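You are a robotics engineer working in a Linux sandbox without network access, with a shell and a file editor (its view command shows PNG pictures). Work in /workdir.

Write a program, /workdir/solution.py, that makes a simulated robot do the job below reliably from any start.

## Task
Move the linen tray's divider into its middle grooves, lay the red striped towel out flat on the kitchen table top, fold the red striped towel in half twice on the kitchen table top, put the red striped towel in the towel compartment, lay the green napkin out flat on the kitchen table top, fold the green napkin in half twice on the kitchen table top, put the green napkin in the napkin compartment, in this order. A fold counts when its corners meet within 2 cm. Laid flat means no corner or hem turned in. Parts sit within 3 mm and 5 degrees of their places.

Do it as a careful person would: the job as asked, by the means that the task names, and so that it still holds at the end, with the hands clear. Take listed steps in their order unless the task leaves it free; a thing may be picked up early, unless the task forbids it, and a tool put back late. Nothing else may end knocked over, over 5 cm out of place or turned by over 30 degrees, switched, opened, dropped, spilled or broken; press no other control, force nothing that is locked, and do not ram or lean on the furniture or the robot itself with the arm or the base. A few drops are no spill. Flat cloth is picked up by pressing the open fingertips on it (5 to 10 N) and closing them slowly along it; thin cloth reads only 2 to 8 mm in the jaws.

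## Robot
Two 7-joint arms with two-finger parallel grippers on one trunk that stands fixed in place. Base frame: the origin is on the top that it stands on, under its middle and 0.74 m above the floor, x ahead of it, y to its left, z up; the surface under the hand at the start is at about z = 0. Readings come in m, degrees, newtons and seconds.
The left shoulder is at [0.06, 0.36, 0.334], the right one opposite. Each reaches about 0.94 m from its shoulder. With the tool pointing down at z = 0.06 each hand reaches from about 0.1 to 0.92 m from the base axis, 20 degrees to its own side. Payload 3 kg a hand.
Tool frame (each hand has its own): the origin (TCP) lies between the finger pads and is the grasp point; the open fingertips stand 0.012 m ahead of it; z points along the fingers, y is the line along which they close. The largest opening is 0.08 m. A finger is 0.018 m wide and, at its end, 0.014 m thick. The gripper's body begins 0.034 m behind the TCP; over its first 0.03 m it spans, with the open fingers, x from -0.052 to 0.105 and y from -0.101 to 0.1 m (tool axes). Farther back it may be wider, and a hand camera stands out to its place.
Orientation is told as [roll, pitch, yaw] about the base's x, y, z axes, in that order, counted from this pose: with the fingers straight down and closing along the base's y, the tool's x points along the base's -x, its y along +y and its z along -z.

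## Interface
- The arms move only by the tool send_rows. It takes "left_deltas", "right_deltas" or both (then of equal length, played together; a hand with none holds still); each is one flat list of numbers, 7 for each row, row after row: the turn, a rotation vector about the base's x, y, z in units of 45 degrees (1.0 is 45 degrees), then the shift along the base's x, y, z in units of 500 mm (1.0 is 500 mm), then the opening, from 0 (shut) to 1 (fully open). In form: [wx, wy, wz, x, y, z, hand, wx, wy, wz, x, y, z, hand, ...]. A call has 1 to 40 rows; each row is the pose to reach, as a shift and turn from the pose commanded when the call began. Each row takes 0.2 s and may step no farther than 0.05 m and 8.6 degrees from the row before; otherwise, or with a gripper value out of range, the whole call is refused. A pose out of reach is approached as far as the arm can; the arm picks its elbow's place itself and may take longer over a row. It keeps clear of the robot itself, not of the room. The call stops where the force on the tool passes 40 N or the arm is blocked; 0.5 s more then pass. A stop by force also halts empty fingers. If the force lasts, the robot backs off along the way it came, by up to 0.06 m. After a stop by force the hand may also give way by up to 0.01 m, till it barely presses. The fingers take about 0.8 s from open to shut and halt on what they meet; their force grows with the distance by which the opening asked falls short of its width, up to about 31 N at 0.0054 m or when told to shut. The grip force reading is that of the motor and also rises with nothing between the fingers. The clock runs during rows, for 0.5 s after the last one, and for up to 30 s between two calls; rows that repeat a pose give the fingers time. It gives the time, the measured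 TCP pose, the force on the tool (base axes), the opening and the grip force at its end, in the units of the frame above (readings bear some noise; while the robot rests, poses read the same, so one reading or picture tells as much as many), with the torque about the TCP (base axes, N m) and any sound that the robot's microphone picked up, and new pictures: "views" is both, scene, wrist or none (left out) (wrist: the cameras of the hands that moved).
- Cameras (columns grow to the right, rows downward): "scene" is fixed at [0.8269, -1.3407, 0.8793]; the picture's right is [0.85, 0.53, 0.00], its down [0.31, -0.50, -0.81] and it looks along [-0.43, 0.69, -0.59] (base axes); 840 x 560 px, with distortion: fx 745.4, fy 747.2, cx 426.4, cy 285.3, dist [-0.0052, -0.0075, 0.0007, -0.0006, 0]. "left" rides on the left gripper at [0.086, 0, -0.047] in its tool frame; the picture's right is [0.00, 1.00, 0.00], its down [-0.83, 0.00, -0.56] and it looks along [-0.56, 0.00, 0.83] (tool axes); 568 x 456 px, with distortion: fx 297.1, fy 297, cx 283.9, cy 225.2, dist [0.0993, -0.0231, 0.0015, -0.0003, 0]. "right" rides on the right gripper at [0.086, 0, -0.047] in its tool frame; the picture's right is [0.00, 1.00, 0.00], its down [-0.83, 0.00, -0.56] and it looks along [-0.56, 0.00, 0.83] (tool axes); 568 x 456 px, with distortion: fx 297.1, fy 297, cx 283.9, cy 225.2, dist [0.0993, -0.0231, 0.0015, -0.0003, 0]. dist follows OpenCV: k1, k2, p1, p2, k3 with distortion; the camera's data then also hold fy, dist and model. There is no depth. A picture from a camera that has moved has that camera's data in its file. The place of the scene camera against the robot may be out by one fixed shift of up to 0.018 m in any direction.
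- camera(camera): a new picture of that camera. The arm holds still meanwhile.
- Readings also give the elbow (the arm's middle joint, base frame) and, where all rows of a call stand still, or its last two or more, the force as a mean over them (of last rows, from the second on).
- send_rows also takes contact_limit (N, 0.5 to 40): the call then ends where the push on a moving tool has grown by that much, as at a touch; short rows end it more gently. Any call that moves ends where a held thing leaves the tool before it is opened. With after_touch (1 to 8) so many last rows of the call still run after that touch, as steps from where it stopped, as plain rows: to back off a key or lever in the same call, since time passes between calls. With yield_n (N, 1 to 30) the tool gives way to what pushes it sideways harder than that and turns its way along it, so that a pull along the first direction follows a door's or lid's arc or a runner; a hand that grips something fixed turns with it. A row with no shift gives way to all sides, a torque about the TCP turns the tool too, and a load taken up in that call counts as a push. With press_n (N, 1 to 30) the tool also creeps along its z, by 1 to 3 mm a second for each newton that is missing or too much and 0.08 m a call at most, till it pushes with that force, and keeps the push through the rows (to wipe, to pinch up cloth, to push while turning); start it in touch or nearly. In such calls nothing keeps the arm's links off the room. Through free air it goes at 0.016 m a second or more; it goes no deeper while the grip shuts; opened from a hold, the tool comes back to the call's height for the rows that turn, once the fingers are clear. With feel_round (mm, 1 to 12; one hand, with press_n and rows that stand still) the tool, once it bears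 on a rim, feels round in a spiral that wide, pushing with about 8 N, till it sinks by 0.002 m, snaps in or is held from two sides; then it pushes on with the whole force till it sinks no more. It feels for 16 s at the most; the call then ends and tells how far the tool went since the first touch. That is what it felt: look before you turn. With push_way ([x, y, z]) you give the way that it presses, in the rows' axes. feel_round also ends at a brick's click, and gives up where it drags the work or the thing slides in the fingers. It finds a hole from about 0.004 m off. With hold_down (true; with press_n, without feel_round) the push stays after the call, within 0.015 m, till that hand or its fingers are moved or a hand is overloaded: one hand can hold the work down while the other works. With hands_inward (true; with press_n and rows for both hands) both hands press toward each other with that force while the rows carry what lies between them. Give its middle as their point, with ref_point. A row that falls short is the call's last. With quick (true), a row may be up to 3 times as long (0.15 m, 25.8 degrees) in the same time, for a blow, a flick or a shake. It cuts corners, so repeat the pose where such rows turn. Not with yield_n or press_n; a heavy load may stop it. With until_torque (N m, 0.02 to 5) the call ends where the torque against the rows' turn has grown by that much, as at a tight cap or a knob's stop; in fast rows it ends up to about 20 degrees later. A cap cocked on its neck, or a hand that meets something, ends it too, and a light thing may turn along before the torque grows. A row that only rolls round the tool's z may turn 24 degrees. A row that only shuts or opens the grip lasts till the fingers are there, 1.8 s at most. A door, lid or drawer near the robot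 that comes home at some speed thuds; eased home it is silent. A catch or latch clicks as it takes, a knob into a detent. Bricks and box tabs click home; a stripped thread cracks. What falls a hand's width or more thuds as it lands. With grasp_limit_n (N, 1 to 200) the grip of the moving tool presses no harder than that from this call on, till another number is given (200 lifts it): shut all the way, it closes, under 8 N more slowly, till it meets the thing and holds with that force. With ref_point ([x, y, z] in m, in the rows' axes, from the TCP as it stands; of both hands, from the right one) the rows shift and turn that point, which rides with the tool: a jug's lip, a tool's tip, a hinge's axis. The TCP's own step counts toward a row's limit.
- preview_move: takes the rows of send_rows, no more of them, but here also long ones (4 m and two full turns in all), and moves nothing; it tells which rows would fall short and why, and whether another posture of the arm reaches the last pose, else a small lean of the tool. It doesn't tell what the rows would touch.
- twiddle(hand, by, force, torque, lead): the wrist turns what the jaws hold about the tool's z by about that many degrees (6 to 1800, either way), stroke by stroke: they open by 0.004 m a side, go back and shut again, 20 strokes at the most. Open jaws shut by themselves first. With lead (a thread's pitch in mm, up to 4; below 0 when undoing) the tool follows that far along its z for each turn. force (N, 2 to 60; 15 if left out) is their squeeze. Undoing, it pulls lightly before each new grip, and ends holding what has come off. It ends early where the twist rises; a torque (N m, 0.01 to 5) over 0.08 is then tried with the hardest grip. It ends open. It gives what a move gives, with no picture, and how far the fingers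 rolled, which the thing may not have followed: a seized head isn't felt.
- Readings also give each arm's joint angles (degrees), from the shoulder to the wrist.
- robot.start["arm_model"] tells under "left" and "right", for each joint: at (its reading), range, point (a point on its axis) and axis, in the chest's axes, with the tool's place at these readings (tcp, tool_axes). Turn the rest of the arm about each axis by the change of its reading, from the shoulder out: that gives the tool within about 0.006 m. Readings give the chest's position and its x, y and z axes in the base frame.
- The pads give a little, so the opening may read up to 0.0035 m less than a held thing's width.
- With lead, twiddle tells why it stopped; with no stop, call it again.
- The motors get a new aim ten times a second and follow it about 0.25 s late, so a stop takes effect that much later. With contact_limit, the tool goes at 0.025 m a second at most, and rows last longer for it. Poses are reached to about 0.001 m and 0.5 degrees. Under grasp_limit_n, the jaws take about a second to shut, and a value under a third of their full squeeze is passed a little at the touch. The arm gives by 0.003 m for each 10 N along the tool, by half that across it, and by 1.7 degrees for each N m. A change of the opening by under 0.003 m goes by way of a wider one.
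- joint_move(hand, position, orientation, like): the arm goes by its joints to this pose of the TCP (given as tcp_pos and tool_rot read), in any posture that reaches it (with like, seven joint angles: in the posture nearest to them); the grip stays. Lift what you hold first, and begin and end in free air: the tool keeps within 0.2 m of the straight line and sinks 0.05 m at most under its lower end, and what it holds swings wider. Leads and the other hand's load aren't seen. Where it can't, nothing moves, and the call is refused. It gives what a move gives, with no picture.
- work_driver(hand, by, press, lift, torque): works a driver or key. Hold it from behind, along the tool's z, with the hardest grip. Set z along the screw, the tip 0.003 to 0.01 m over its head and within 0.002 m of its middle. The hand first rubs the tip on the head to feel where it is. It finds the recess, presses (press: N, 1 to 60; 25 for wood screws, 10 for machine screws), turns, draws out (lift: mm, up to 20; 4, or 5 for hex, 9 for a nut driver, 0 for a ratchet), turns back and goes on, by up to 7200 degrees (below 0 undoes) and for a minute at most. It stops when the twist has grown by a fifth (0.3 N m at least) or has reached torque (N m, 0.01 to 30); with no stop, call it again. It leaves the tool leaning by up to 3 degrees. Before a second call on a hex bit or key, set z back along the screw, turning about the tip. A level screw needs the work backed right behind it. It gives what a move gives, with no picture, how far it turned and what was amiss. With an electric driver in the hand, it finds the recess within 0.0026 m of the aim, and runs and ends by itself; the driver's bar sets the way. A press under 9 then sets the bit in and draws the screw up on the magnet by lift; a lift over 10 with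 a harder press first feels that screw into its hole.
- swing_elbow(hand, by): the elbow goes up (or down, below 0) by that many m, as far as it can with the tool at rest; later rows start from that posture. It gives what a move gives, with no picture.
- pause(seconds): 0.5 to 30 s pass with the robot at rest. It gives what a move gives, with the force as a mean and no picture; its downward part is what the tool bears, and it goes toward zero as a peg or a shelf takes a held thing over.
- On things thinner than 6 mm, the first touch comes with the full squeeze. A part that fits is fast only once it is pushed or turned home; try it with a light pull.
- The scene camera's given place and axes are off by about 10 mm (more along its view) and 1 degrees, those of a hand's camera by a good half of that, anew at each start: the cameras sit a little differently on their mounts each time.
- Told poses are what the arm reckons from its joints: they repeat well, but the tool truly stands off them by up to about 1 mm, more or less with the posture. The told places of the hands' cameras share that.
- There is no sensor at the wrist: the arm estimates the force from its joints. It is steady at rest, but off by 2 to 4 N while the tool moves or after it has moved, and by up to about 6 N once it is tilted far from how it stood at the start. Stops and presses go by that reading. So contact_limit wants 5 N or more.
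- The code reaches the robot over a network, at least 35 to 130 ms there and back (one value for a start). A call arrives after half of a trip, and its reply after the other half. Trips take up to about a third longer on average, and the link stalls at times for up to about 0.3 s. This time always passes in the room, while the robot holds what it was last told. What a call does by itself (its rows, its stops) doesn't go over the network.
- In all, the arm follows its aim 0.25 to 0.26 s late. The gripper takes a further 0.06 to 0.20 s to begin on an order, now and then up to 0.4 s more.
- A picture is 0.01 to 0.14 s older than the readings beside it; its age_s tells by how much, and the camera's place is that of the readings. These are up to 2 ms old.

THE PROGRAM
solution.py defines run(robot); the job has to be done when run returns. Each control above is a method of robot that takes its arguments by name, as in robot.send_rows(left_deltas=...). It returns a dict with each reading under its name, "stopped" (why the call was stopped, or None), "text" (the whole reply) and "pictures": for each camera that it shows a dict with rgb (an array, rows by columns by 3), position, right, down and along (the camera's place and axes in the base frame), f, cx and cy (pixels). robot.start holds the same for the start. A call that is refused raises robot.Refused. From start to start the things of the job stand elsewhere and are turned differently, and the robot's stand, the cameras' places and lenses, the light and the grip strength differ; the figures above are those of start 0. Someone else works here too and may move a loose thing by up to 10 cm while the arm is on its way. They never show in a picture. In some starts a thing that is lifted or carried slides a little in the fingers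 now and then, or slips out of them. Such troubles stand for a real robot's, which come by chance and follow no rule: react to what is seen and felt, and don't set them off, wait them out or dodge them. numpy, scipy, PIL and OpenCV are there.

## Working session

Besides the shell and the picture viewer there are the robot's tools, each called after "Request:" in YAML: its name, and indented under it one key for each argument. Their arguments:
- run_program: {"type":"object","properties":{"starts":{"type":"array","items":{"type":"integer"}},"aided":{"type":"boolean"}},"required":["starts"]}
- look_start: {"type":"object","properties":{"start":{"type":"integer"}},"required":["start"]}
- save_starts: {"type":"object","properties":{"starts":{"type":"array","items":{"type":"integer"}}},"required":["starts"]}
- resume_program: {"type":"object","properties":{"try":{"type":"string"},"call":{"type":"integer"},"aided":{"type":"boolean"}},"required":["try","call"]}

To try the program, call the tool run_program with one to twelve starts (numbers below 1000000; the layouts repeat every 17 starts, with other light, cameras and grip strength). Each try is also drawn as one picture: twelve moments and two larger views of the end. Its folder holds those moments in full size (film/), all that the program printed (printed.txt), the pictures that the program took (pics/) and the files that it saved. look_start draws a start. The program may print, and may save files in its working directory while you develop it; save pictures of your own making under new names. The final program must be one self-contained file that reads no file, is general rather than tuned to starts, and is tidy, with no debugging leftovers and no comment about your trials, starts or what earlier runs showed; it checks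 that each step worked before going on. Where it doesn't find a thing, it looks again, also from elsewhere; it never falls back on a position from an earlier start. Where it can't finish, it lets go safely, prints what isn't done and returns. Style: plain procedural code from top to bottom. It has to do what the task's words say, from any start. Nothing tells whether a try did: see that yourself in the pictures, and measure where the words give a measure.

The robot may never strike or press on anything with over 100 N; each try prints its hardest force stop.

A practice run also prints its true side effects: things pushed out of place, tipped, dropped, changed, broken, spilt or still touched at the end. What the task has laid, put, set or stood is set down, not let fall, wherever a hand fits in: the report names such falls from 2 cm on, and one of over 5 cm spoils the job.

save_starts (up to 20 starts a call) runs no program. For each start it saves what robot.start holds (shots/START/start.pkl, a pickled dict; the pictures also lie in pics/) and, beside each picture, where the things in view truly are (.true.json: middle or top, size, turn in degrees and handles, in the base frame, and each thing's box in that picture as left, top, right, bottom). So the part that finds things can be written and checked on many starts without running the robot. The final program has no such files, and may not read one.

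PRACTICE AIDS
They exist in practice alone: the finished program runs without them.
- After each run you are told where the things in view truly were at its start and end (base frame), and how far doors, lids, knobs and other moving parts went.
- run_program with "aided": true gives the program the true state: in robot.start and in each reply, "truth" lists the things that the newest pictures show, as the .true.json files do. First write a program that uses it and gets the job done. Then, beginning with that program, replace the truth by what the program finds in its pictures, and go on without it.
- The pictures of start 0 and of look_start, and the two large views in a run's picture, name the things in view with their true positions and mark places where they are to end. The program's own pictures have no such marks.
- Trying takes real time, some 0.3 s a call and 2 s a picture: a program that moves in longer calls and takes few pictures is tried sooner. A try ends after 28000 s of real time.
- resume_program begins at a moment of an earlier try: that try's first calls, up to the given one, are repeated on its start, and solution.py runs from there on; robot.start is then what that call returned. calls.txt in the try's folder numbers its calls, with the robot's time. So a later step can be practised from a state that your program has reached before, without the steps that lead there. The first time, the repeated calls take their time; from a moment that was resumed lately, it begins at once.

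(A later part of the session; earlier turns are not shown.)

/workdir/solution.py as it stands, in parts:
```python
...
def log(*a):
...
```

Request:
run_program:
  starts: [100,101,102,103,104,105,106,107,108,109,110,111]
  aided: false

```text
start 100: the program ran to its end; ended at 1932 s after 967 calls; force stops 2, the hardest at 40 N; side effects: none; picture: runs/031_start100/film.png
truly, at the start (base frame, m): tray divider middle [0.243, -0.097, 0.045], turned 90.0 degrees; red striped towel middle [0.23, -0.715, 0.018], its own corners [[0.253, -0.776, 0.001], [0.313, -0.679, 0.001], [0.234, -0.608, 0.008], [0.122, -0.69, 0.001]], 28% lying open; towel compartment top [0.457, -0.097, 0.006], turned 90.0 degrees; green napkin middle [0.451, -0.733, 0.02], its own corners [[0.429, -0.718, 0.001], [0.467, -0.613, 0.001], [0.404, -0.693, 0.011], [0.468, -0.877, 0.001]], 18% lying open; napkin compartment top [0.249, -0.097, 0.006], turned 90.0 degrees; linen tray middle [0.353, -0.097, 0.028], turned 90.0 degrees
truly, at the end (base frame, m): tray divider middle [0.352, -0.097, 0.045], turned 90.0 degrees; red striped towel middle [0.453, -0.104, 0.01], its own corners [[0.525, -0.21, 0.007], [0.53, -0.202, 0.018], [0.53, -0.206, 0.013], [0.527, -0.204, 0.011]], 27% lying open; kitchen table top top [0.198, -0.182, 0.0], turned 90.0 degrees; towel compartment top [0.457, -0.097, 0.006], turned 90.0 degrees; green napkin middle [0.253, -0.077, 0.009], its own corners [[0.314, -0.166, 0.007], [0.323, -0.153, 0.018], [0.323, -0.16, 0.008], [0.32, -0.16, 0.007]], 26% lying open; napkin compartment top [0.249, -0.097, 0.006], turned 90.0 degrees
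Laying the towel out.
Laying the towel out.
Laying the towel out.
Laying the towel out.
Smoothing the towel.
Folding the towel: fold 1.
Laying the towel out.
Laying the towel out.
Laying the towel out.
Laying the towel out.
Smoothing the towel.
Folding the towel: fold 1.
Folding the towel: fold 2.
Laying the towel out.
Laying the towel out.
Laying the towel out.
Laying the towel out.
Smoothing the towel.
Folding the towel: fold 1.
Folding the towel: fold 2.
Putting the towel away.
Laying the napkin out.
Laying the napkin out.
That did not work: out of reach
Setting down again: out of reach
Setting down again: out of reach
Setting down again: out of reach
Laying the napkin out.
Laying the napkin out.
Laying the napkin out.
Smoothing the napkin.
Smoothing the napkin.
Laying the napkin out.
Laying the napkin out.
Smoothing the napkin.
Smoothing the napkin.
Laying the napkin out.
Smoothing the napkin.
Folding the napkin: fold 1.
Folding the napkin: fold 2.
Putting the napkin away.
The divider is set and both cloths are folded and put away.

start 101: the program ran to its end; ended at 1119 s after 568 calls; force stops 3, the hardest at 40 N; side effects: none; picture: runs/031_start101/film.png
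truly, at the start (base frame, m): tray divider middle [0.243, -0.097, 0.045], turned 90.0 degrees; red striped towel middle [0.228, -0.671, 0.02], its own corners [[0.231, -0.745, 0.001], [0.315, -0.65, 0.001], [0.254, -0.585, 0.003], [0.086, -0.632, 0.003]], 24% lying open; towel compartment top [0.457, -0.097, 0.006], turned 90.0 degrees; green napkin middle [0.451, -0.733, 0.02], its own corners [[0.429, -0.718, 0.001], [0.467, -0.613, 0.001], [0.404, -0.693, 0.011], [0.468, -0.877, 0.001]], 18% lying open; napkin compartment top [0.249, -0.097, 0.006], turned 90.0 degrees; linen tray middle [0.353, -0.097, 0.028], turned 90.0 degrees
truly, at the end (base frame, m): tray divider middle [0.354, -0.096, 0.045], turned 90.0 degrees; red striped towel middle [0.457, -0.102, 0.01], its own corners [[0.526, -0.208, 0.007], [0.531, -0.199, 0.014], [0.534, -0.204, 0.013], [0.533, -0.207, 0.012]], 26% lying open; kitchen table top top [0.198, -0.182, 0.0], turned 90.0 degrees; towel compartment top [0.458, -0.097, 0.006], turned 90.0 degrees; green napkin middle [0.257, -0.076, 0.009], its own corners [[0.324, -0.161, 0.01], [0.328, -0.16, 0.01], [0.323, -0.165, 0.008], [0.321, -0.161, 0.007]], 26% lying open; napkin compartment top [0.25, -0.097, 0.006], turned 90.0 degrees
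Laying the towel out.
Laying the towel out.
Laying the towel out.
Laying the towel out.
Laying the towel out.
Laying the towel out.
Laying the towel out.
Laying the towel out.
Laying the towel out.
Smoothing the towel.
Folding the towel: fold 1.
Folding the towel: fold 2.
Putting the towel away.
Laying the napkin out.
Laying the napkin out.
Laying the napkin out.
Smoothing the napkin.
Folding the napkin: fold 1.
Folding the napkin: fold 2.
Putting the napkin away.
The divider is set and both cloths are folded and put away.

start 102: the program ran to its end; ended at 855 s after 422 calls; force stops 0; side effects: none; picture: runs/031_start102/film.png
truly, at the start (base frame, m): tray divider middle [0.243, -0.097, 0.045], turned 90.0 degrees; red striped towel middle [0.242, -0.696, 0.016], its own corners [[0.243, -0.768, 0.003], [0.321, -0.677, 0.001], [0.282, -0.594, 0.01], [0.106, -0.653, 0.002]], 27% lying open; kitchen table top top [0.198, -0.182, 0.0], turned 90.0 degrees; towel compartment top [0.457, -0.097, 0.006], turned 90.0 degrees; green napkin middle [0.517, -0.743, 0.021], its own corners [[0.494, -0.744, 0.001], [0.532, -0.615, 0.001], [0.465, -0.693, 0.001], [0.52, -0.891, 0.002]], 24% lying open; napkin compartment top [0.249, -0.097, 0.006], turned 90.0 degrees; linen tray middle [0.353, -0.097, 0.028], turned 90.0 degrees
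truly, at the end (base frame, m): tray divider middle [0.354, -0.097, 0.045], turned 90.0 degrees; red striped towel middle [0.457, -0.104, 0.01], its own corners [[0.533, -0.206, 0.009], [0.531, -0.207, 0.008], [0.527, -0.209, 0.007], [0.529, -0.203, 0.021]], 26% lying open; kitchen table top top [0.198, -0.182, 0.0], turned 90.0 degrees; towel compartment top [0.458, -0.097, 0.006], turned 90.0 degrees; green napkin middle [0.255, -0.074, 0.009], its own corners [[0.318, -0.162, 0.007], [0.323, -0.158, 0.009], [0.325, -0.16, 0.011], [0.321, -0.154, 0.02]], 26% lying open; napkin compartment top [0.25, -0.097, 0.006], turned 90.0 degrees
Laying the towel out.
Laying the towel out.
Laying the towel out.
Smoothing the towel.
Folding the towel: fold 1.
Folding the towel: fold 2.
Putting the towel away.
Laying the napkin out.
Laying the napkin out.
Laying the napkin out.
Smoothing the napkin.
Folding the napkin: fold 1.
Folding the napkin: fold 2.
Putting the napkin away.
The divider is set and both cloths are folded and put away.

start 103: the program ran to its end; ended at 3715 s after 1863 calls; force stops 20, the hardest at 40 N; side effects: none; picture: runs/031_start103/film.png
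truly, at the start (base frame, m): tray divider middle [0.243, -0.097, 0.045], turned 90.0 degrees; red striped towel middle [0.225, -0.643, 0.02], its own corners [[0.232, -0.697, 0.001], [0.302, -0.623, 0.001], [0.263, -0.549, 0.004], [0.102, -0.661, 0.001]], 26% lying open; towel compartment top [0.457, -0.097, 0.006], turned 90.0 degrees; green napkin middle [0.451, -0.733, 0.02], its own corners [[0.429, -0.718, 0.001], [0.467, -0.613, 0.001], [0.404, -0.693, 0.011], [0.468, -0.877, 0.001]], 18% lying open; napkin compartment top [0.249, -0.097, 0.006], turned 90.0 degrees; linen tray middle [0.353, -0.097, 0.028], turned 90.0 degrees
truly, at the end (base frame, m): tray divider middle [0.354, -0.097, 0.045], turned 90.0 degrees; red striped towel middle [0.456, -0.103, 0.01], its own corners [[0.53, -0.208, 0.019], [0.523, -0.208, 0.007], [0.53, -0.209, 0.01], [0.531, -0.205, 0.013]], 25% lying open; kitchen table top top [0.198, -0.182, 0.0], turned 90.0 degrees; towel compartment top [0.457, -0.097, 0.006], turned 90.0 degrees; green napkin middle [0.345, 0.277, 0.01], its own corners [[0.496, 0.251, 0.001], [0.229, 0.233, 0.011], [0.353, 0.279, 0.001], [0.401, 0.399, 0.003]], 36% lying open
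Laying the towel out.
Smoothing the towel.
Folding the towel: fold 1.
Folding the towel: fold 2.
Laying the towel out.
That did not work: out of reach
Laying the towel out.
Smoothing the towel.
Folding the towel: fold 1.
Folding the towel: fold 2.
Putting the towel away.
Laying the napkin out.
Laying the napkin out.
Laying the napkin out.
Smoothing the napkin.
Folding the napkin: fold 1.
Folding the napkin: fold 2.
Laying the napkin out.
Laying the napkin out.
Laying the napkin out.
Laying the napkin out.
Laying the napkin out.
Laying the napkin out.
Laying the napkin out.
Laying the napkin out.
Smoothing the napkin.
Smoothing the napkin.
Laying the napkin out.
That did not work: the cloth slipped out
Laying the napkin out.
Laying the napkin out.
Laying the napkin out.
Laying the napkin out.
Laying the napkin out.
Laying the napkin out.
Smoothing the napkin.
Smoothing the napkin.
Laying the napkin out.
Laying the napkin out.
Smoothing the napkin.
Smoothing the napkin.
Laying the napkin out.
Laying the napkin out.
Laying the napkin out.
Laying the napkin out.
Laying the napkin out.
Laying the napkin out.
Smoothing the napkin.
Smoothing the napkin.
Laying the napkin out.
Laying the napkin out.
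Smoothing the napkin.
Smoothing the napkin.
Laying the napkin out.
Laying the napkin out.
Laying the napkin out.
Laying the napkin out.
Laying the napkin out.
Laying the napkin out.
Laying the napkin out.
Laying the napkin out.
Laying the napkin out.
Stopped: too many tries with the napkin
Not done: the napkin.

start 104: the program ran to its end; ended at 1369 s after 693 calls; force stops 4, the hardest at 40 N; side effects: none; picture: runs/031_start104/film.png
truly, at the start (base frame, m): tray divider middle [0.243, -0.097, 0.045], turned 90.0 degrees; red striped towel middle [0.224, -0.733, 0.021], its own corners [[0.272, -0.824, 0.003], [0.265, -0.71, 0.002], [0.262, -0.61, 0.001], [0.102, -0.802, 0.001]], 27% lying open; towel compartment top [0.457, -0.097, 0.006], turned 90.0 degrees; green napkin middle [0.517, -0.711, 0.022], its own corners [[0.496, -0.722, 0.003], [0.533, -0.599, 0.001], [0.48, -0.676, 0.001], [0.491, -0.859, 0.002]], 24% lying open; linen tray middle [0.353, -0.097, 0.028], turned 90.0 degrees
truly, at the end (base frame, m): tray divider middle [0.353, -0.097, 0.045], turned 90.0 degrees; red striped towel middle [0.454, -0.105, 0.01], its own corners [[0.523, -0.209, 0.007], [0.53, -0.205, 0.018], [0.528, -0.207, 0.017], [0.527, -0.209, 0.009]], 27% lying open; kitchen table top top [0.198, -0.182, 0.0], turned 90.0 degrees; towel compartment top [0.457, -0.097, 0.006], turned 90.0 degrees; green napkin middle [0.255, -0.078, 0.009], its own corners [[0.32, -0.163, 0.013], [0.323, -0.156, 0.012], [0.316, -0.168, 0.007], [0.309, -0.148, 0.013]], 26% lying open; napkin compartment top [0.249, -0.097, 0.006], turned 90.0 degrees
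Laying the towel out.
Smoothing the towel.
Folding the towel: fold 1.
Folding the towel: fold 2.
Putting the towel away.
That did not work: a pinch missed
Laying the towel out.
Laying the towel out.
Laying the towel out.
Smoothing the towel.
Smoothing the towel.
Laying the towel out.
Laying the towel out.
Smoothing the towel.
Folding the towel: fold 1.
Folding the towel: fold 2.
Putting the towel away.
Laying the napkin out.
Laying the napkin out.
Laying the napkin out.
Smoothing the napkin.
Folding the napkin: fold 1.
Folding the napkin: fold 2.
Putting the napkin away.
The divider is set and both cloths are folded and put away.

start 105: the program ran to its end; ended at 926 s after 476 calls; force stops 5, the hardest at 40 N; side effects: none; picture: runs/031_start105/film.png
truly, at the start (base frame, m): tray divider middle [0.243, -0.097, 0.045], turned 90.0 degrees; red striped towel middle [0.198, -0.708, 0.018], its own corners [[0.206, -0.763, 0.001], [0.273, -0.662, 0.001], [0.196, -0.601, 0.001], [0.033, -0.769, 0.002]], 30% lying open; towel compartment top [0.457, -0.097, 0.006], turned 90.0 degrees; green napkin middle [0.507, -0.746, 0.018], its own corners [[0.48, -0.727, 0.001], [0.501, -0.607, 0.001], [0.464, -0.699, 0.024], [0.555, -0.888, 0.003]], 21% lying open; napkin compartment top [0.249, -0.097, 0.006], turned 90.0 degrees; linen tray middle [0.353, -0.097, 0.028], turned 90.0 degrees
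truly, at the end (base frame, m): tray divider middle [0.353, -0.097, 0.045], turned 90.0 degrees; red striped towel middle [0.456, -0.102, 0.01], its own corners [[0.536, -0.202, 0.009], [0.538, -0.2, 0.01], [0.531, -0.207, 0.011], [0.526, -0.205, 0.007]], 27% lying open; kitchen table top top [0.198, -0.182, 0.0], turned 90.0 degrees; towel compartment top [0.457, -0.097, 0.006], turned 90.0 degrees; green napkin middle [0.253, -0.075, 0.009], its own corners [[0.322, -0.156, 0.012], [0.322, -0.16, 0.012], [0.318, -0.159, 0.011], [0.318, -0.159, 0.009]], 26% lying open; napkin compartment top [0.249, -0.097, 0.006], turned 90.0 degrees
Laying the towel out.
Laying the towel out.
Laying the towel out.
Laying the towel out.
Smoothing the towel.
Folding the towel: fold 1.
Folding the towel: fold 2.
Putting the towel away.
Laying the napkin out.
Laying the napkin out.
Laying the napkin out.
Laying the napkin out.
Laying the napkin out.
Laying the napkin out.
Laying the napkin out.
Smoothing the napkin.
Folding the napkin: fold 1.
Folding the napkin: fold 2.
Putting the napkin away.
The divider is set and both cloths are folded and put away.

start 106: the program ran to its end; ended at 2262 s after 1148 calls; force stops 3, the hardest at 40 N; side effects: none; picture: runs/031_start106/film.png
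truly, at the start (base frame, m): tray divider middle [0.243, -0.097, 0.045], turned 90.0 degrees; red striped towel middle [0.161, -0.679, 0.021], its own corners [[0.186, -0.796, 0.011], [0.218, -0.662, 0.001], [0.224, -0.55, 0.001], [0.007, -0.657, 0.001]], 27% lying open; towel compartment top [0.457, -0.097, 0.006], turned 90.0 degrees; green napkin middle [0.46, -0.648, 0.025], its own corners [[0.423, -0.663, 0.001], [0.419, -0.552, 0.001], [0.415, -0.633, 0.049], [0.516, -0.65, 0.001]], 17% lying open; napkin compartment top [0.249, -0.097, 0.006], turned 90.0 degrees; linen tray middle [0.353, -0.097, 0.028], turned 90.0 degrees
truly, at the end (base frame, m): tray divider middle [0.353, -0.097, 0.045], turned 90.0 degrees; red striped towel middle [0.452, -0.103, 0.01], its own corners [[0.531, -0.205, 0.01], [0.527, -0.208, 0.009], [0.518, -0.21, 0.007], [0.522, -0.199, 0.026]], 28% lying open; kitchen table top top [0.198, -0.182, 0.0], turned 90.0 degrees; towel compartment top [0.457, -0.097, 0.006], turned 90.0 degrees; green napkin middle [0.253, -0.078, 0.009], its own corners [[0.312, -0.167, 0.007], [0.32, -0.165, 0.007], [0.32, -0.158, 0.01], [0.317, -0.158, 0.022]], 26% lying open; napkin compartment top [0.249, -0.097, 0.006], turned 90.0 degrees
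Laying the towel out.
Laying the towel out.
Laying the towel out.
Smoothing the towel.
Folding the towel: fold 1.
Folding the towel: fold 2.
Laying the towel out.
Laying the towel out.
Laying the towel out.
Laying the towel out.
Smoothing the towel.
Smoothing the towel.
Laying the towel out.
Laying the towel out.
Laying the towel out.
Laying the towel out.
Laying the towel out.
Smoothing the towel.
Smoothing the towel.
Folding the towel: fold 1.
Folding the towel: fold 2.
Putting the towel away.
Laying the napkin out.
Laying the napkin out.
Laying the napkin out.
Laying the napkin out.
Laying the napkin out.
Smoothing the napkin.
Smoothing the napkin.
Laying the napkin out.
Laying the napkin out.
Laying the napkin out.
Laying the napkin out.
Smoothing the napkin.
Folding the napkin: fold 1.
Folding the napkin: fold 2.
Laying the napkin out.
Laying the napkin out.
Laying the napkin out.
Laying the napkin out.
Smoothing the napkin.
Folding the napkin: fold 1.
Laying the napkin out.
Laying the napkin out.
Laying the napkin out.
Laying the napkin out.
Smoothing the napkin.
Folding the napkin: fold 1.
Folding the napkin: fold 2.
Putting the napkin away.
The divider is set and both cloths are folded and put away.

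start 107: the program ran to its end; ended at 1061 s after 523 calls; force stops 5, the hardest at 40 N; side effects: none; picture: runs/031_start107/film.png
truly, at the start (base frame, m): tray divider middle [0.243, -0.097, 0.045], turned 90.0 degrees; red striped towel middle [0.226, -0.686, 0.02], its own corners [[0.218, -0.763, 0.001], [0.294, -0.673, 0.002], [0.276, -0.601, 0.001], [0.064, -0.698, 0.001]], 28% lying open; towel compartment top [0.457, -0.097, 0.006], turned 90.0 degrees; green napkin middle [0.497, -0.721, 0.023], its own corners [[0.471, -0.701, 0.001], [0.52, -0.604, 0.001], [0.446, -0.659, 0.001], [0.486, -0.852, 0.001]], 20% lying open; napkin compartment top [0.249, -0.097, 0.006], turned 90.0 degrees; linen tray middle [0.353, -0.097, 0.028], turned 90.0 degrees
truly, at the end (base frame, m): tray divider middle [0.353, -0.097, 0.045], turned 90.0 degrees; red striped towel middle [0.455, -0.103, 0.01], its own corners [[0.532, -0.206, 0.01], [0.53, -0.205, 0.009], [0.528, -0.202, 0.007], [0.532, -0.203, 0.013]], 26% lying open; kitchen table top top [0.198, -0.182, 0.0], turned 90.0 degrees; towel compartment top [0.457, -0.097, 0.006], turned 90.0 degrees; green napkin middle [0.255, -0.075, 0.009], its own corners [[0.322, -0.16, 0.014], [0.321, -0.157, 0.014], [0.315, -0.167, 0.007], [0.321, -0.159, 0.011]], 27% lying open; napkin compartment top [0.249, -0.097, 0.006], turned 90.0 degrees
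Laying the towel out.
Laying the towel out.
Laying the towel out.
Laying the towel out.
Laying the towel out.
Laying the towel out.
Smoothing the towel.
Folding the towel: fold 1.
Folding the towel: fold 2.
Putting the towel away.
Laying the napkin out.
Laying the napkin out.
Laying the napkin out.
Smoothing the napkin.
Folding the napkin: fold 1.
Folding the napkin: fold 2.
Putting the napkin away.
The divider is set and both cloths are folded and put away.

start 108: the program ran to its end; ended at 3414 s after 1668 calls; force stops 12, the hardest at 40 N; side effects: none; picture: runs/031_start108/film.png
truly, at the start (base frame, m): tray divider middle [0.243, -0.097, 0.045], turned 90.0 degrees; red striped towel middle [0.222, -0.716, 0.016], its own corners [[0.248, -0.799, 0.001], [0.307, -0.679, 0.001], [0.227, -0.609, 0.007], [0.049, -0.738, 0.003]], 30% lying open; towel compartment top [0.457, -0.097, 0.006], turned 90.0 degrees; green napkin middle [0.451, -0.733, 0.02], its own corners [[0.429, -0.718, 0.001], [0.467, -0.613, 0.001], [0.404, -0.693, 0.011], [0.468, -0.877, 0.001]], 18% lying open; napkin compartment top [0.249, -0.097, 0.006], turned 90.0 degrees; linen tray middle [0.353, -0.097, 0.028], turned 90.0 degrees
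truly, at the end (base frame, m): tray divider middle [0.353, -0.097, 0.045], turned 90.0 degrees; red striped towel middle [0.454, -0.103, 0.01], its own corners [[0.529, -0.203, 0.016], [0.527, -0.205, 0.007], [0.521, -0.21, 0.007], [0.531, -0.2, 0.017]], 27% lying open; towel compartment top [0.457, -0.097, 0.006], turned 90.0 degrees; green napkin middle [0.394, 0.313, 0.005], its own corners [[0.314, 0.455, 0.001], [0.5, 0.408, 0.001], [0.546, 0.165, 0.021], [0.315, 0.193, 0.001]], 64% lying open; napkin compartment top [0.249, -0.097, 0.006], turned 90.0 degrees
Laying the towel out.
Laying the towel out.
Laying the towel out.
Laying the towel out.
Laying the towel out.
Laying the towel out.
Laying the towel out.
Laying the towel out.
Laying the towel out.
Laying the towel out.
Smoothing the towel.
Folding the towel: fold 1.
Folding the towel: fold 2.
Laying the towel out.
Laying the towel out.
Laying the towel out.
Laying the towel out.
That did not work: stopped in row 1 (left hand): the force on the tool passed its limit at 40 N (the readings are from after the stop); the commanded pose is now the measured one
Smoothing the towel.
Folding the towel: fold 1.
Folding the towel: fold 2.
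Laying the towel out.
Laying the towel out.
Laying the towel out.
Smoothing the towel.
Folding the towel: fold 1.
Folding the towel: fold 2.
Laying the towel out.
Laying the towel out.
Laying the towel out.
Laying the towel out.
Laying the towel out.
Laying the towel out.
Laying the towel out.
Laying the towel out.
Smoothing the towel.
Folding the towel: fold 1.
Folding the towel: fold 2.
Putting the towel away.
Laying the napkin out.
Laying the napkin out.
Laying the napkin out.
Laying the napkin out.
Laying the napkin out.
Laying the napkin out.
Laying the napkin out.
Laying the napkin out.
Laying the napkin out.
Laying the napkin out.
Laying the napkin out.
Stopped: too many tries with the napkin
Not done: the napkin.

start 109: the program ran to its end; ended at 2567 s after 1256 calls; force stops 0; side effects: none; picture: runs/031_start109/film.png
truly, at the start (base frame, m): tray divider middle [0.243, -0.097, 0.045], turned 90.0 degrees; red striped towel middle [0.181, -0.701, 0.018], its own corners [[0.2, -0.785, 0.004], [0.24, -0.661, 0.001], [0.173, -0.59, 0.003], [0.014, -0.75, 0.001]], 30% lying open; towel compartment top [0.457, -0.097, 0.006], turned 90.0 degrees; green napkin middle [0.481, -0.708, 0.024], its own corners [[0.439, -0.716, 0.001], [0.438, -0.601, 0.001], [0.449, -0.694, 0.057], [0.508, -0.817, 0.001]], 17% lying open; napkin compartment top [0.249, -0.097, 0.006], turned 90.0 degrees; linen tray middle [0.353, -0.097, 0.028], turned 90.0 degrees
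truly, at the end (base frame, m): tray divider middle [0.354, -0.097, 0.045], turned 90.0 degrees; red striped towel middle [0.456, -0.103, 0.01], its own corners [[0.53, -0.206, 0.019], [0.525, -0.208, 0.007], [0.526, -0.204, 0.012], [0.531, -0.205, 0.017]], 26% lying open; kitchen table top top [0.198, -0.182, 0.0], turned 90.0 degrees; towel compartment top [0.458, -0.097, 0.006], turned 90.0 degrees; green napkin middle [0.256, -0.075, 0.009], its own corners [[0.323, -0.159, 0.009], [0.325, -0.157, 0.009], [0.317, -0.167, 0.007], [0.321, -0.162, 0.009]], 27% lying open; napkin compartment top [0.25, -0.097, 0.006], turned 90.0 degrees
Laying the towel out.
Laying the towel out.
Laying the towel out.
Smoothing the towel.
Folding the towel: fold 1.
Folding the towel: fold 2.
That did not work: the fingers did not get both layers
Laying the towel out.
Laying the towel out.
Laying the towel out.
Laying the towel out.
Laying the towel out.
Laying the towel out.
Laying the towel out.
Smoothing the towel.
Folding the towel: fold 1.
Laying the towel out.
Laying the towel out.
Laying the towel out.
Laying the towel out.
Laying the towel out.
Laying the towel out.
Laying the towel out.
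Laying the towel out.
Laying the towel out.
Laying the towel out.
Smoothing the towel.
Folding the towel: fold 1.
Folding the towel: fold 2.
That did not work: stopped in row 10 (right hand): the held thing left the tool; the commanded pose is now the measured one
Laying the towel out.
That did not work: out of reach
Laying the towel out.
Laying the towel out.
Laying the towel out.
Smoothing the towel.
Folding the towel: fold 1.
Folding the towel: fold 2.
Putting the towel away.
Laying the napkin out.
Laying the napkin out.
Laying the napkin out.
Smoothing the napkin.
Folding the napkin: fold 1.
Folding the napkin: fold 2.
Putting the napkin away.
The divider is set and both cloths are folded and put away.

start 110: the program ran to its end; ended at 1745 s after 873 calls; force stops 8, the hardest at 40 N; side effects: none; picture: runs/031_start110/film.png
truly, at the start (base frame, m): tray divider middle [0.243, -0.097, 0.045], turned 90.0 degrees; red striped towel middle [0.178, -0.674, 0.016], its own corners [[0.197, -0.75, 0.001], [0.277, -0.643, 0.001], [0.192, -0.558, 0.015], [0.015, -0.692, 0.001]], 32% lying open; towel compartment top [0.457, -0.097, 0.006], turned 90.0 degrees; green napkin middle [0.502, -0.695, 0.024], its own corners [[0.468, -0.682, 0.001], [0.519, -0.575, 0.001], [0.452, -0.665, 0.035], [0.508, -0.843, 0.001]], 19% lying open; napkin compartment top [0.249, -0.097, 0.006], turned 90.0 degrees; linen tray middle [0.353, -0.097, 0.028], turned 90.0 degrees
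truly, at the end (base frame, m): tray divider middle [0.353, -0.097, 0.045], turned 90.0 degrees; red striped towel middle [0.455, -0.098, 0.01], its own corners [[0.525, -0.201, 0.007], [0.529, -0.2, 0.016], [0.533, -0.201, 0.015], [0.531, -0.2, 0.007]], 26% lying open; kitchen table top top [0.198, -0.182, 0.0], turned 90.0 degrees; towel compartment top [0.457, -0.097, 0.006], turned 90.0 degrees; green napkin middle [0.254, -0.075, 0.009], its own corners [[0.313, -0.161, 0.007], [0.317, -0.155, 0.018], [0.322, -0.154, 0.02], [0.323, -0.145, 0.024]], 26% lying open; napkin compartment top [0.249, -0.097, 0.006], turned 90.0 degrees
Laying the towel out.
Smoothing the towel.
Folding the towel: fold 1.
Folding the towel: fold 2.
Laying the towel out.
Laying the towel out.
Laying the towel out.
Laying the towel out.
Smoothing the towel.
Folding the towel: fold 1.
Folding the towel: fold 2.
Putting the towel away.
Laying the napkin out.
Laying the napkin out.
Laying the napkin out.
Laying the napkin out.
Smoothing the napkin.
Smoothing the napkin.
Laying the napkin out.
Laying the napkin out.
Smoothing the napkin.
Smoothing the napkin.
Laying the napkin out.
Smoothing the napkin.
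Folding the napkin: fold 1.
Folding the napkin: fold 2.
Putting the napkin away.
The divider is set and both cloths are folded and put away.

start 111: the program ran to its end; ended at 3560 s after 1774 calls; force stops 10, the hardest at 40 N; side effects: green napkin is still touched; picture: runs/031_start111/film.png
truly, at the start (base frame, m): tray divider middle [0.243, -0.097, 0.045], turned 90.0 degrees; red striped towel middle [0.22, -0.716, 0.021], its own corners [[0.228, -0.819, 0.008], [0.294, -0.709, 0.002], [0.269, -0.61, 0.006], [0.09, -0.738, 0.001]], 26% lying open; towel compartment top [0.457, -0.097, 0.006], turned 90.0 degrees; green napkin middle [0.486, -0.739, 0.02], its own corners [[0.449, -0.729, 0.001], [0.48, -0.606, 0.001], [0.431, -0.697, 0.022], [0.529, -0.884, 0.001]], 18% lying open; napkin compartment top [0.249, -0.097, 0.006], turned 90.0 degrees; linen tray middle [0.353, -0.097, 0.028], turned 90.0 degrees
truly, at the end (base frame, m): tray divider middle [0.354, -0.097, 0.045], turned 90.0 degrees; red striped towel middle [0.454, -0.103, 0.01], its own corners [[0.522, -0.21, 0.007], [0.527, -0.197, 0.024], [0.532, -0.203, 0.014], [0.531, -0.204, 0.013]], 27% lying open; kitchen table top top [0.198, -0.182, 0.0], turned 90.0 degrees; towel compartment top [0.457, -0.097, 0.006], turned 90.0 degrees; green napkin middle [0.474, 0.292, 0.396], its own corners [[0.44, 0.247, 0.473], [0.486, 0.331, 0.265], [0.485, 0.298, 0.213], [0.439, 0.263, 0.444]], 11% lying open; napkin compartment top [0.249, -0.097, 0.006], turned 90.0 degrees
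Laying the towel out.
Laying the towel out.
Smoothing the towel.
Folding the towel: fold 1.
Folding the towel: fold 2.
Laying the towel out.
That did not work: out of reach
Laying the towel out.
Laying the towel out.
That did not work: a pinch missed
Laying the towel out.
Laying the towel out.
That did not work: the cloth slipped out
Laying the towel out.
Laying the towel out.
Laying the towel out.
Laying the towel out.
That did not work: a pinch missed
Laying the towel out.
Laying the towel out.
Laying the towel out.
Smoothing the towel.
Folding the towel: fold 1.
Folding the towel: fold 2.
Putting the towel away.
Laying the napkin out.
Laying the napkin out.
Laying the napkin out.
Laying the napkin out.
Smoothing the napkin.
Folding the napkin: fold 1.
Folding the napkin: fold 2.
Laying the napkin out.
Laying the napkin out.
Laying the napkin out.
Laying the napkin out.
Laying the napkin out.
Laying the napkin out.
Laying the napkin out.
Laying the napkin out.
Laying the napkin out.
Laying the napkin out.
Laying the napkin out.
Smoothing the napkin.
Folding the napkin: fold 1.
Folding the napkin: fold 2.
Laying the napkin out.
Laying the napkin out.
Laying the napkin out.
Laying the napkin out.
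Laying the napkin out.
Laying the napkin out.
Laying the napkin out.
Laying the napkin out.
Laying the napkin out.
Laying the napkin out.
Laying the napkin out.
Laying the napkin out.
Cut off by the wall clock.
```

```bash
cd /workdir && cp final.py solution.py && python3 -c "import ast;ast.parse(open('solution.py').read())" && wc -l solution.py && grep -c "log(" solution.py; python3 - <<'E'
import numpy as np, itertools
C={100:([[0.525,-0.21,0.007],[0.53,-0.202,0.018],[0.53,-0.206,0.013],[0.527,-0.204,0.011]],[[0.314,-0.166,0.007],[0.323,-0.153,0.018],[0.323,-0.16,0.008],[0.32,-0.16,0.007]]),
101:([[0.526,-0.208,0.007],[0.531,-0.199,0.014],[0.534,-0.204,0.013],[0.533,-0.207,0.012]],[[0.324,-0.161,0.01],[0.328,-0.16,0.01],[0.323,-0.165,0.008],[0.321,-0.161,0.007]]),
102:([[0.533,-0.206,0.009],[0.531,-0.207,0.008],[0.527,-0.209,0.007],[0.529,-0.203,0.021]],[[0.318,-0.162,0.007],[0.323,-0.158,0.009],[0.325,-0.16,0.011],[0.321,-0.154,0.02]]),
104:([[0.523,-0.209,0.007],[0.53,-0.205,0.018],[0.528,-0.207,0.017],[0.527,-0.209,0.009]],[[0.32,-0.163,0.013],[0.323,-0.156,0.012],[0.316,-0.168,0.007],[0.309,-0.148,0.013]]),
105:([[0.536,-0.202,0.009],[0.538,-0.2,0.01],[0.531,-0.207,0.011],[0.526,-0.205,0.007]],[[0.322,-0.156,0.012],[0.322,-0.16,0.012],[0.318,-0.159,0.011],[0.318,-0.159,0.009]]),
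106:([[0.531,-0.205,0.01],[0.527,-0.208,0.009],[0.518,-0.21,0.007],[0.522,-0.199,0.026]],[[0.312,-0.167,0.007],[0.32,-0.165,0.007],[0.32,-0.158,0.01],[0.317,-0.158,0.022]]),
107:([[0.532,-0.206,0.01],[0.53,-0.205,0.009],[0.528,-0.202,0.007],[0.532,-0.203,0.013]],[[0.322,-0.16,0.014],[0.321,-0.157,0.014],[0.315,-0.167,0.007],[0.321,-0.159,0.011]]),
109:([[0.53,-0.206,0.019],[0.525,-0.208,0.007],[0.526,-0.204,0.012],[0.531,-0.205,0.017]],[[0.323,-0.159,0.009],[0.325,-0.157,0.009],[0.317,-0.167,0.007],[0.321,-0.162,0.009]]),
110:([[0.525,-0.201,0.007],[0.529,-0.2,0.016],[0.533,-0.201,0.015],[0.531,-0.2,0.007]],[[0.313,-0.161,0.007],[0.317,-0.155,0.018],[0.322,-0.154,0.02],[0.323,-0.145,0.024]])}
for k,v in C.items():
    print(k,[(round(1000*max(np.linalg.norm(np.subtract(a,b)) for a,b in itertools.combinations(c,2)),1), round(1000*max(np.linalg.norm(np.subtract(a,b)[:2]) for a,b in itertools.combinations(c,2)),1)) for c in v])
E
grep -H "WALL CLOCK" runs/031_*/log.txt | cut -c1-110; grep -H "left the tool" runs/031_*/log.txt | grep '!!' | cut -c1-130; grep -h "SEAT" runs/031_*/log.txt | awk '{print $NF}' | sort | uniq -c; grep -H "CURL" runs/031_*/log.txt | cut -c1-90 | wc -l; grep -n "print(\|^PATIENCE\|#" solution.py | cut -c1-150 | grep -v -- '-----'
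```

```text
1805 solution.py
2
100 [(np.float64(14.5), np.float64(9.4)), (np.float64(19.3), np.float64(15.8))]
101 [(np.float64(12.4), np.float64(10.3)), (np.float64(7.7), np.float64(7.1))]
102 [(np.float64(15.4), np.float64(6.7)), (np.float64(15.6), np.float64(8.5))]
104 [(np.float64(13.6), np.float64(8.1)), (np.float64(22.0), np.float64(21.2))]
105 [(np.float64(13.3), np.float64(13.0)), (np.float64(5.8), np.float64(5.0))]
106 [(np.float64(22.3), np.float64(13.9)), (np.float64(18.2), np.float64(12.0))]
107 [(np.float64(7.3), np.float64(5.7)), (np.float64(13.6), np.float64(11.7))]
109 [(np.float64(13.2), np.float64(6.7)), (np.float64(13.0), np.float64(12.8))]
110 [(np.float64(11.3), np.float64(8.0)), (np.float64(25.4), np.float64(18.9))]
runs/031_start103/log.txt:[10740s 3623.6 c1819] WALL CLOCK: giving up
runs/031_start108/log.txt:[10771s 3336.0 c1630] WALL CLOCK: giving up
runs/031_start111/log.txt:[10766s 3458.5 c1723] WALL CLOCK: giving up
runs/031_start100/log.txt:[2240s 772.8 c386]    !! stopped in row 7 (left hand): the held thing left the tool; the commanded pose 
runs/031_start103/log.txt:[4443s 1464.6 c759]    !! stopped in row 8 (right hand): the held thing left the tool; the commanded pos
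runs/031_start107/log.txt:[977s 325.3 c161]    !! stopped in row 8 (right hand): the held thing left the tool; the commanded pose 
runs/031_start107/log.txt:[1682s 577.7 c291]    !! stopped in row 3 (right hand): the held thing left the tool; the commanded pose
runs/031_start108/log.txt:[6304s 1976.4 c973]    !! stopped in row 8 (left hand): the held thing left the tool; the commanded pose
runs/031_start109/log.txt:[5367s 1736.8 c851]    !! stopped in row 10 (right hand): the held thing left the tool; the commanded po
     12 yes
39
25:S = {}  # the robot, its latest readings and what has been measured in the room
32:MISHAPS = (Trouble, ValueError, LookupError, TypeError, cv2.error)  # the latter come of a picture that shows too little
238:        print('The elbow stays where it is:', trouble)
245:    if why and 'in row 1 ' in why and 'left the tool' not in why:  # a push that was left over from the last call
605:    square = abs(angle) < 0.6  # as nearly as a picture can tell
680:BESIDE_BENCH = way((0.45, -0.15, 0.28), 90, WIDE)  # where the right hand waits between steps
773:            print('Looking again:', trouble)
779:DIVIDER_GRIP = 0.06  # the height at which the fingers take the standing divider
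780:CLEARANCE = 0.045  # how high over the rim it is carried: it may slide down in the fingers
782:                 (0, 0, -1), (0, 0, 1), (0, -3, 0), (0, 3, 0), (0, -5, 0), (0, 5, 0), (0, 0, 0)]  # mm along, mm across, degrees
861:            print('That did not work:', trouble)
873:PINCH = 0.05  # the opening from which a single layer is pinched up
874:LOOSE = 0.008  # the opening that runs along a ridge of cloth
975:    for _ in range(4):  # the loosely held ridge may be taken for a thing that leaves the jaws, which ends the rows
1025:INSET = 0.02  # how far from an edge's end a hand takes it
1026:UPPER_LAYER = 0.02  # how much farther in than usual a pinch is set to get only the upper of two layers
1027:TILT = 8  # by how much hands that work abreast lean toward each other
1352:    S['change hem'] = far or not faulty  # a fault that the pinches have clamped only falls out if another hem is taken
1453:JAMMED = 0.01  # from this reading on, cloth stands crosswise in the jaws
1454:BITES = (0.022, 0.028, 0.034)  # how far from its crease a folded cloth is taken, try by try
1455:FORMS = (((1.0, 1.0), 0.009, 0.009, 0.011, 0.004),  # for 0, 1 and 2 folds: the share of the size, and the limits of rectangular()
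1493:    shift = -(0.002, 0.0072 if cloth == 'towel' else 0.004)[folds] * across(along)  # the half that ends on top comes out longer
1685:    else:  # drawn askew, the cloth comes off the tall divider corner by corner and does not flip over
1735:            if folded == 1 and folds is None:  # a spoilt first fold is ended the other way next time
1738:                print(f'Putting the {cloth} away.')
1741:                print(f'Smoothing the {cloth}.')
1745:                print(f'Folding the {cloth}: fold {folds + 1}.')
1750:                print(f'Laying the {cloth} out.')
1755:            print('That did not work:', trouble)
1769:            print('Setting down again:', trouble)
1775:PATIENCE = 4500  # seconds
1800:        print('Stopped:', trouble)
1804:        print('The hands could not be parked:', trouble)
1805:    print('Not done: ' + ', '.join(undone) + '.' if undone else 'The divider is set and both cloths are folded and put away.')
```

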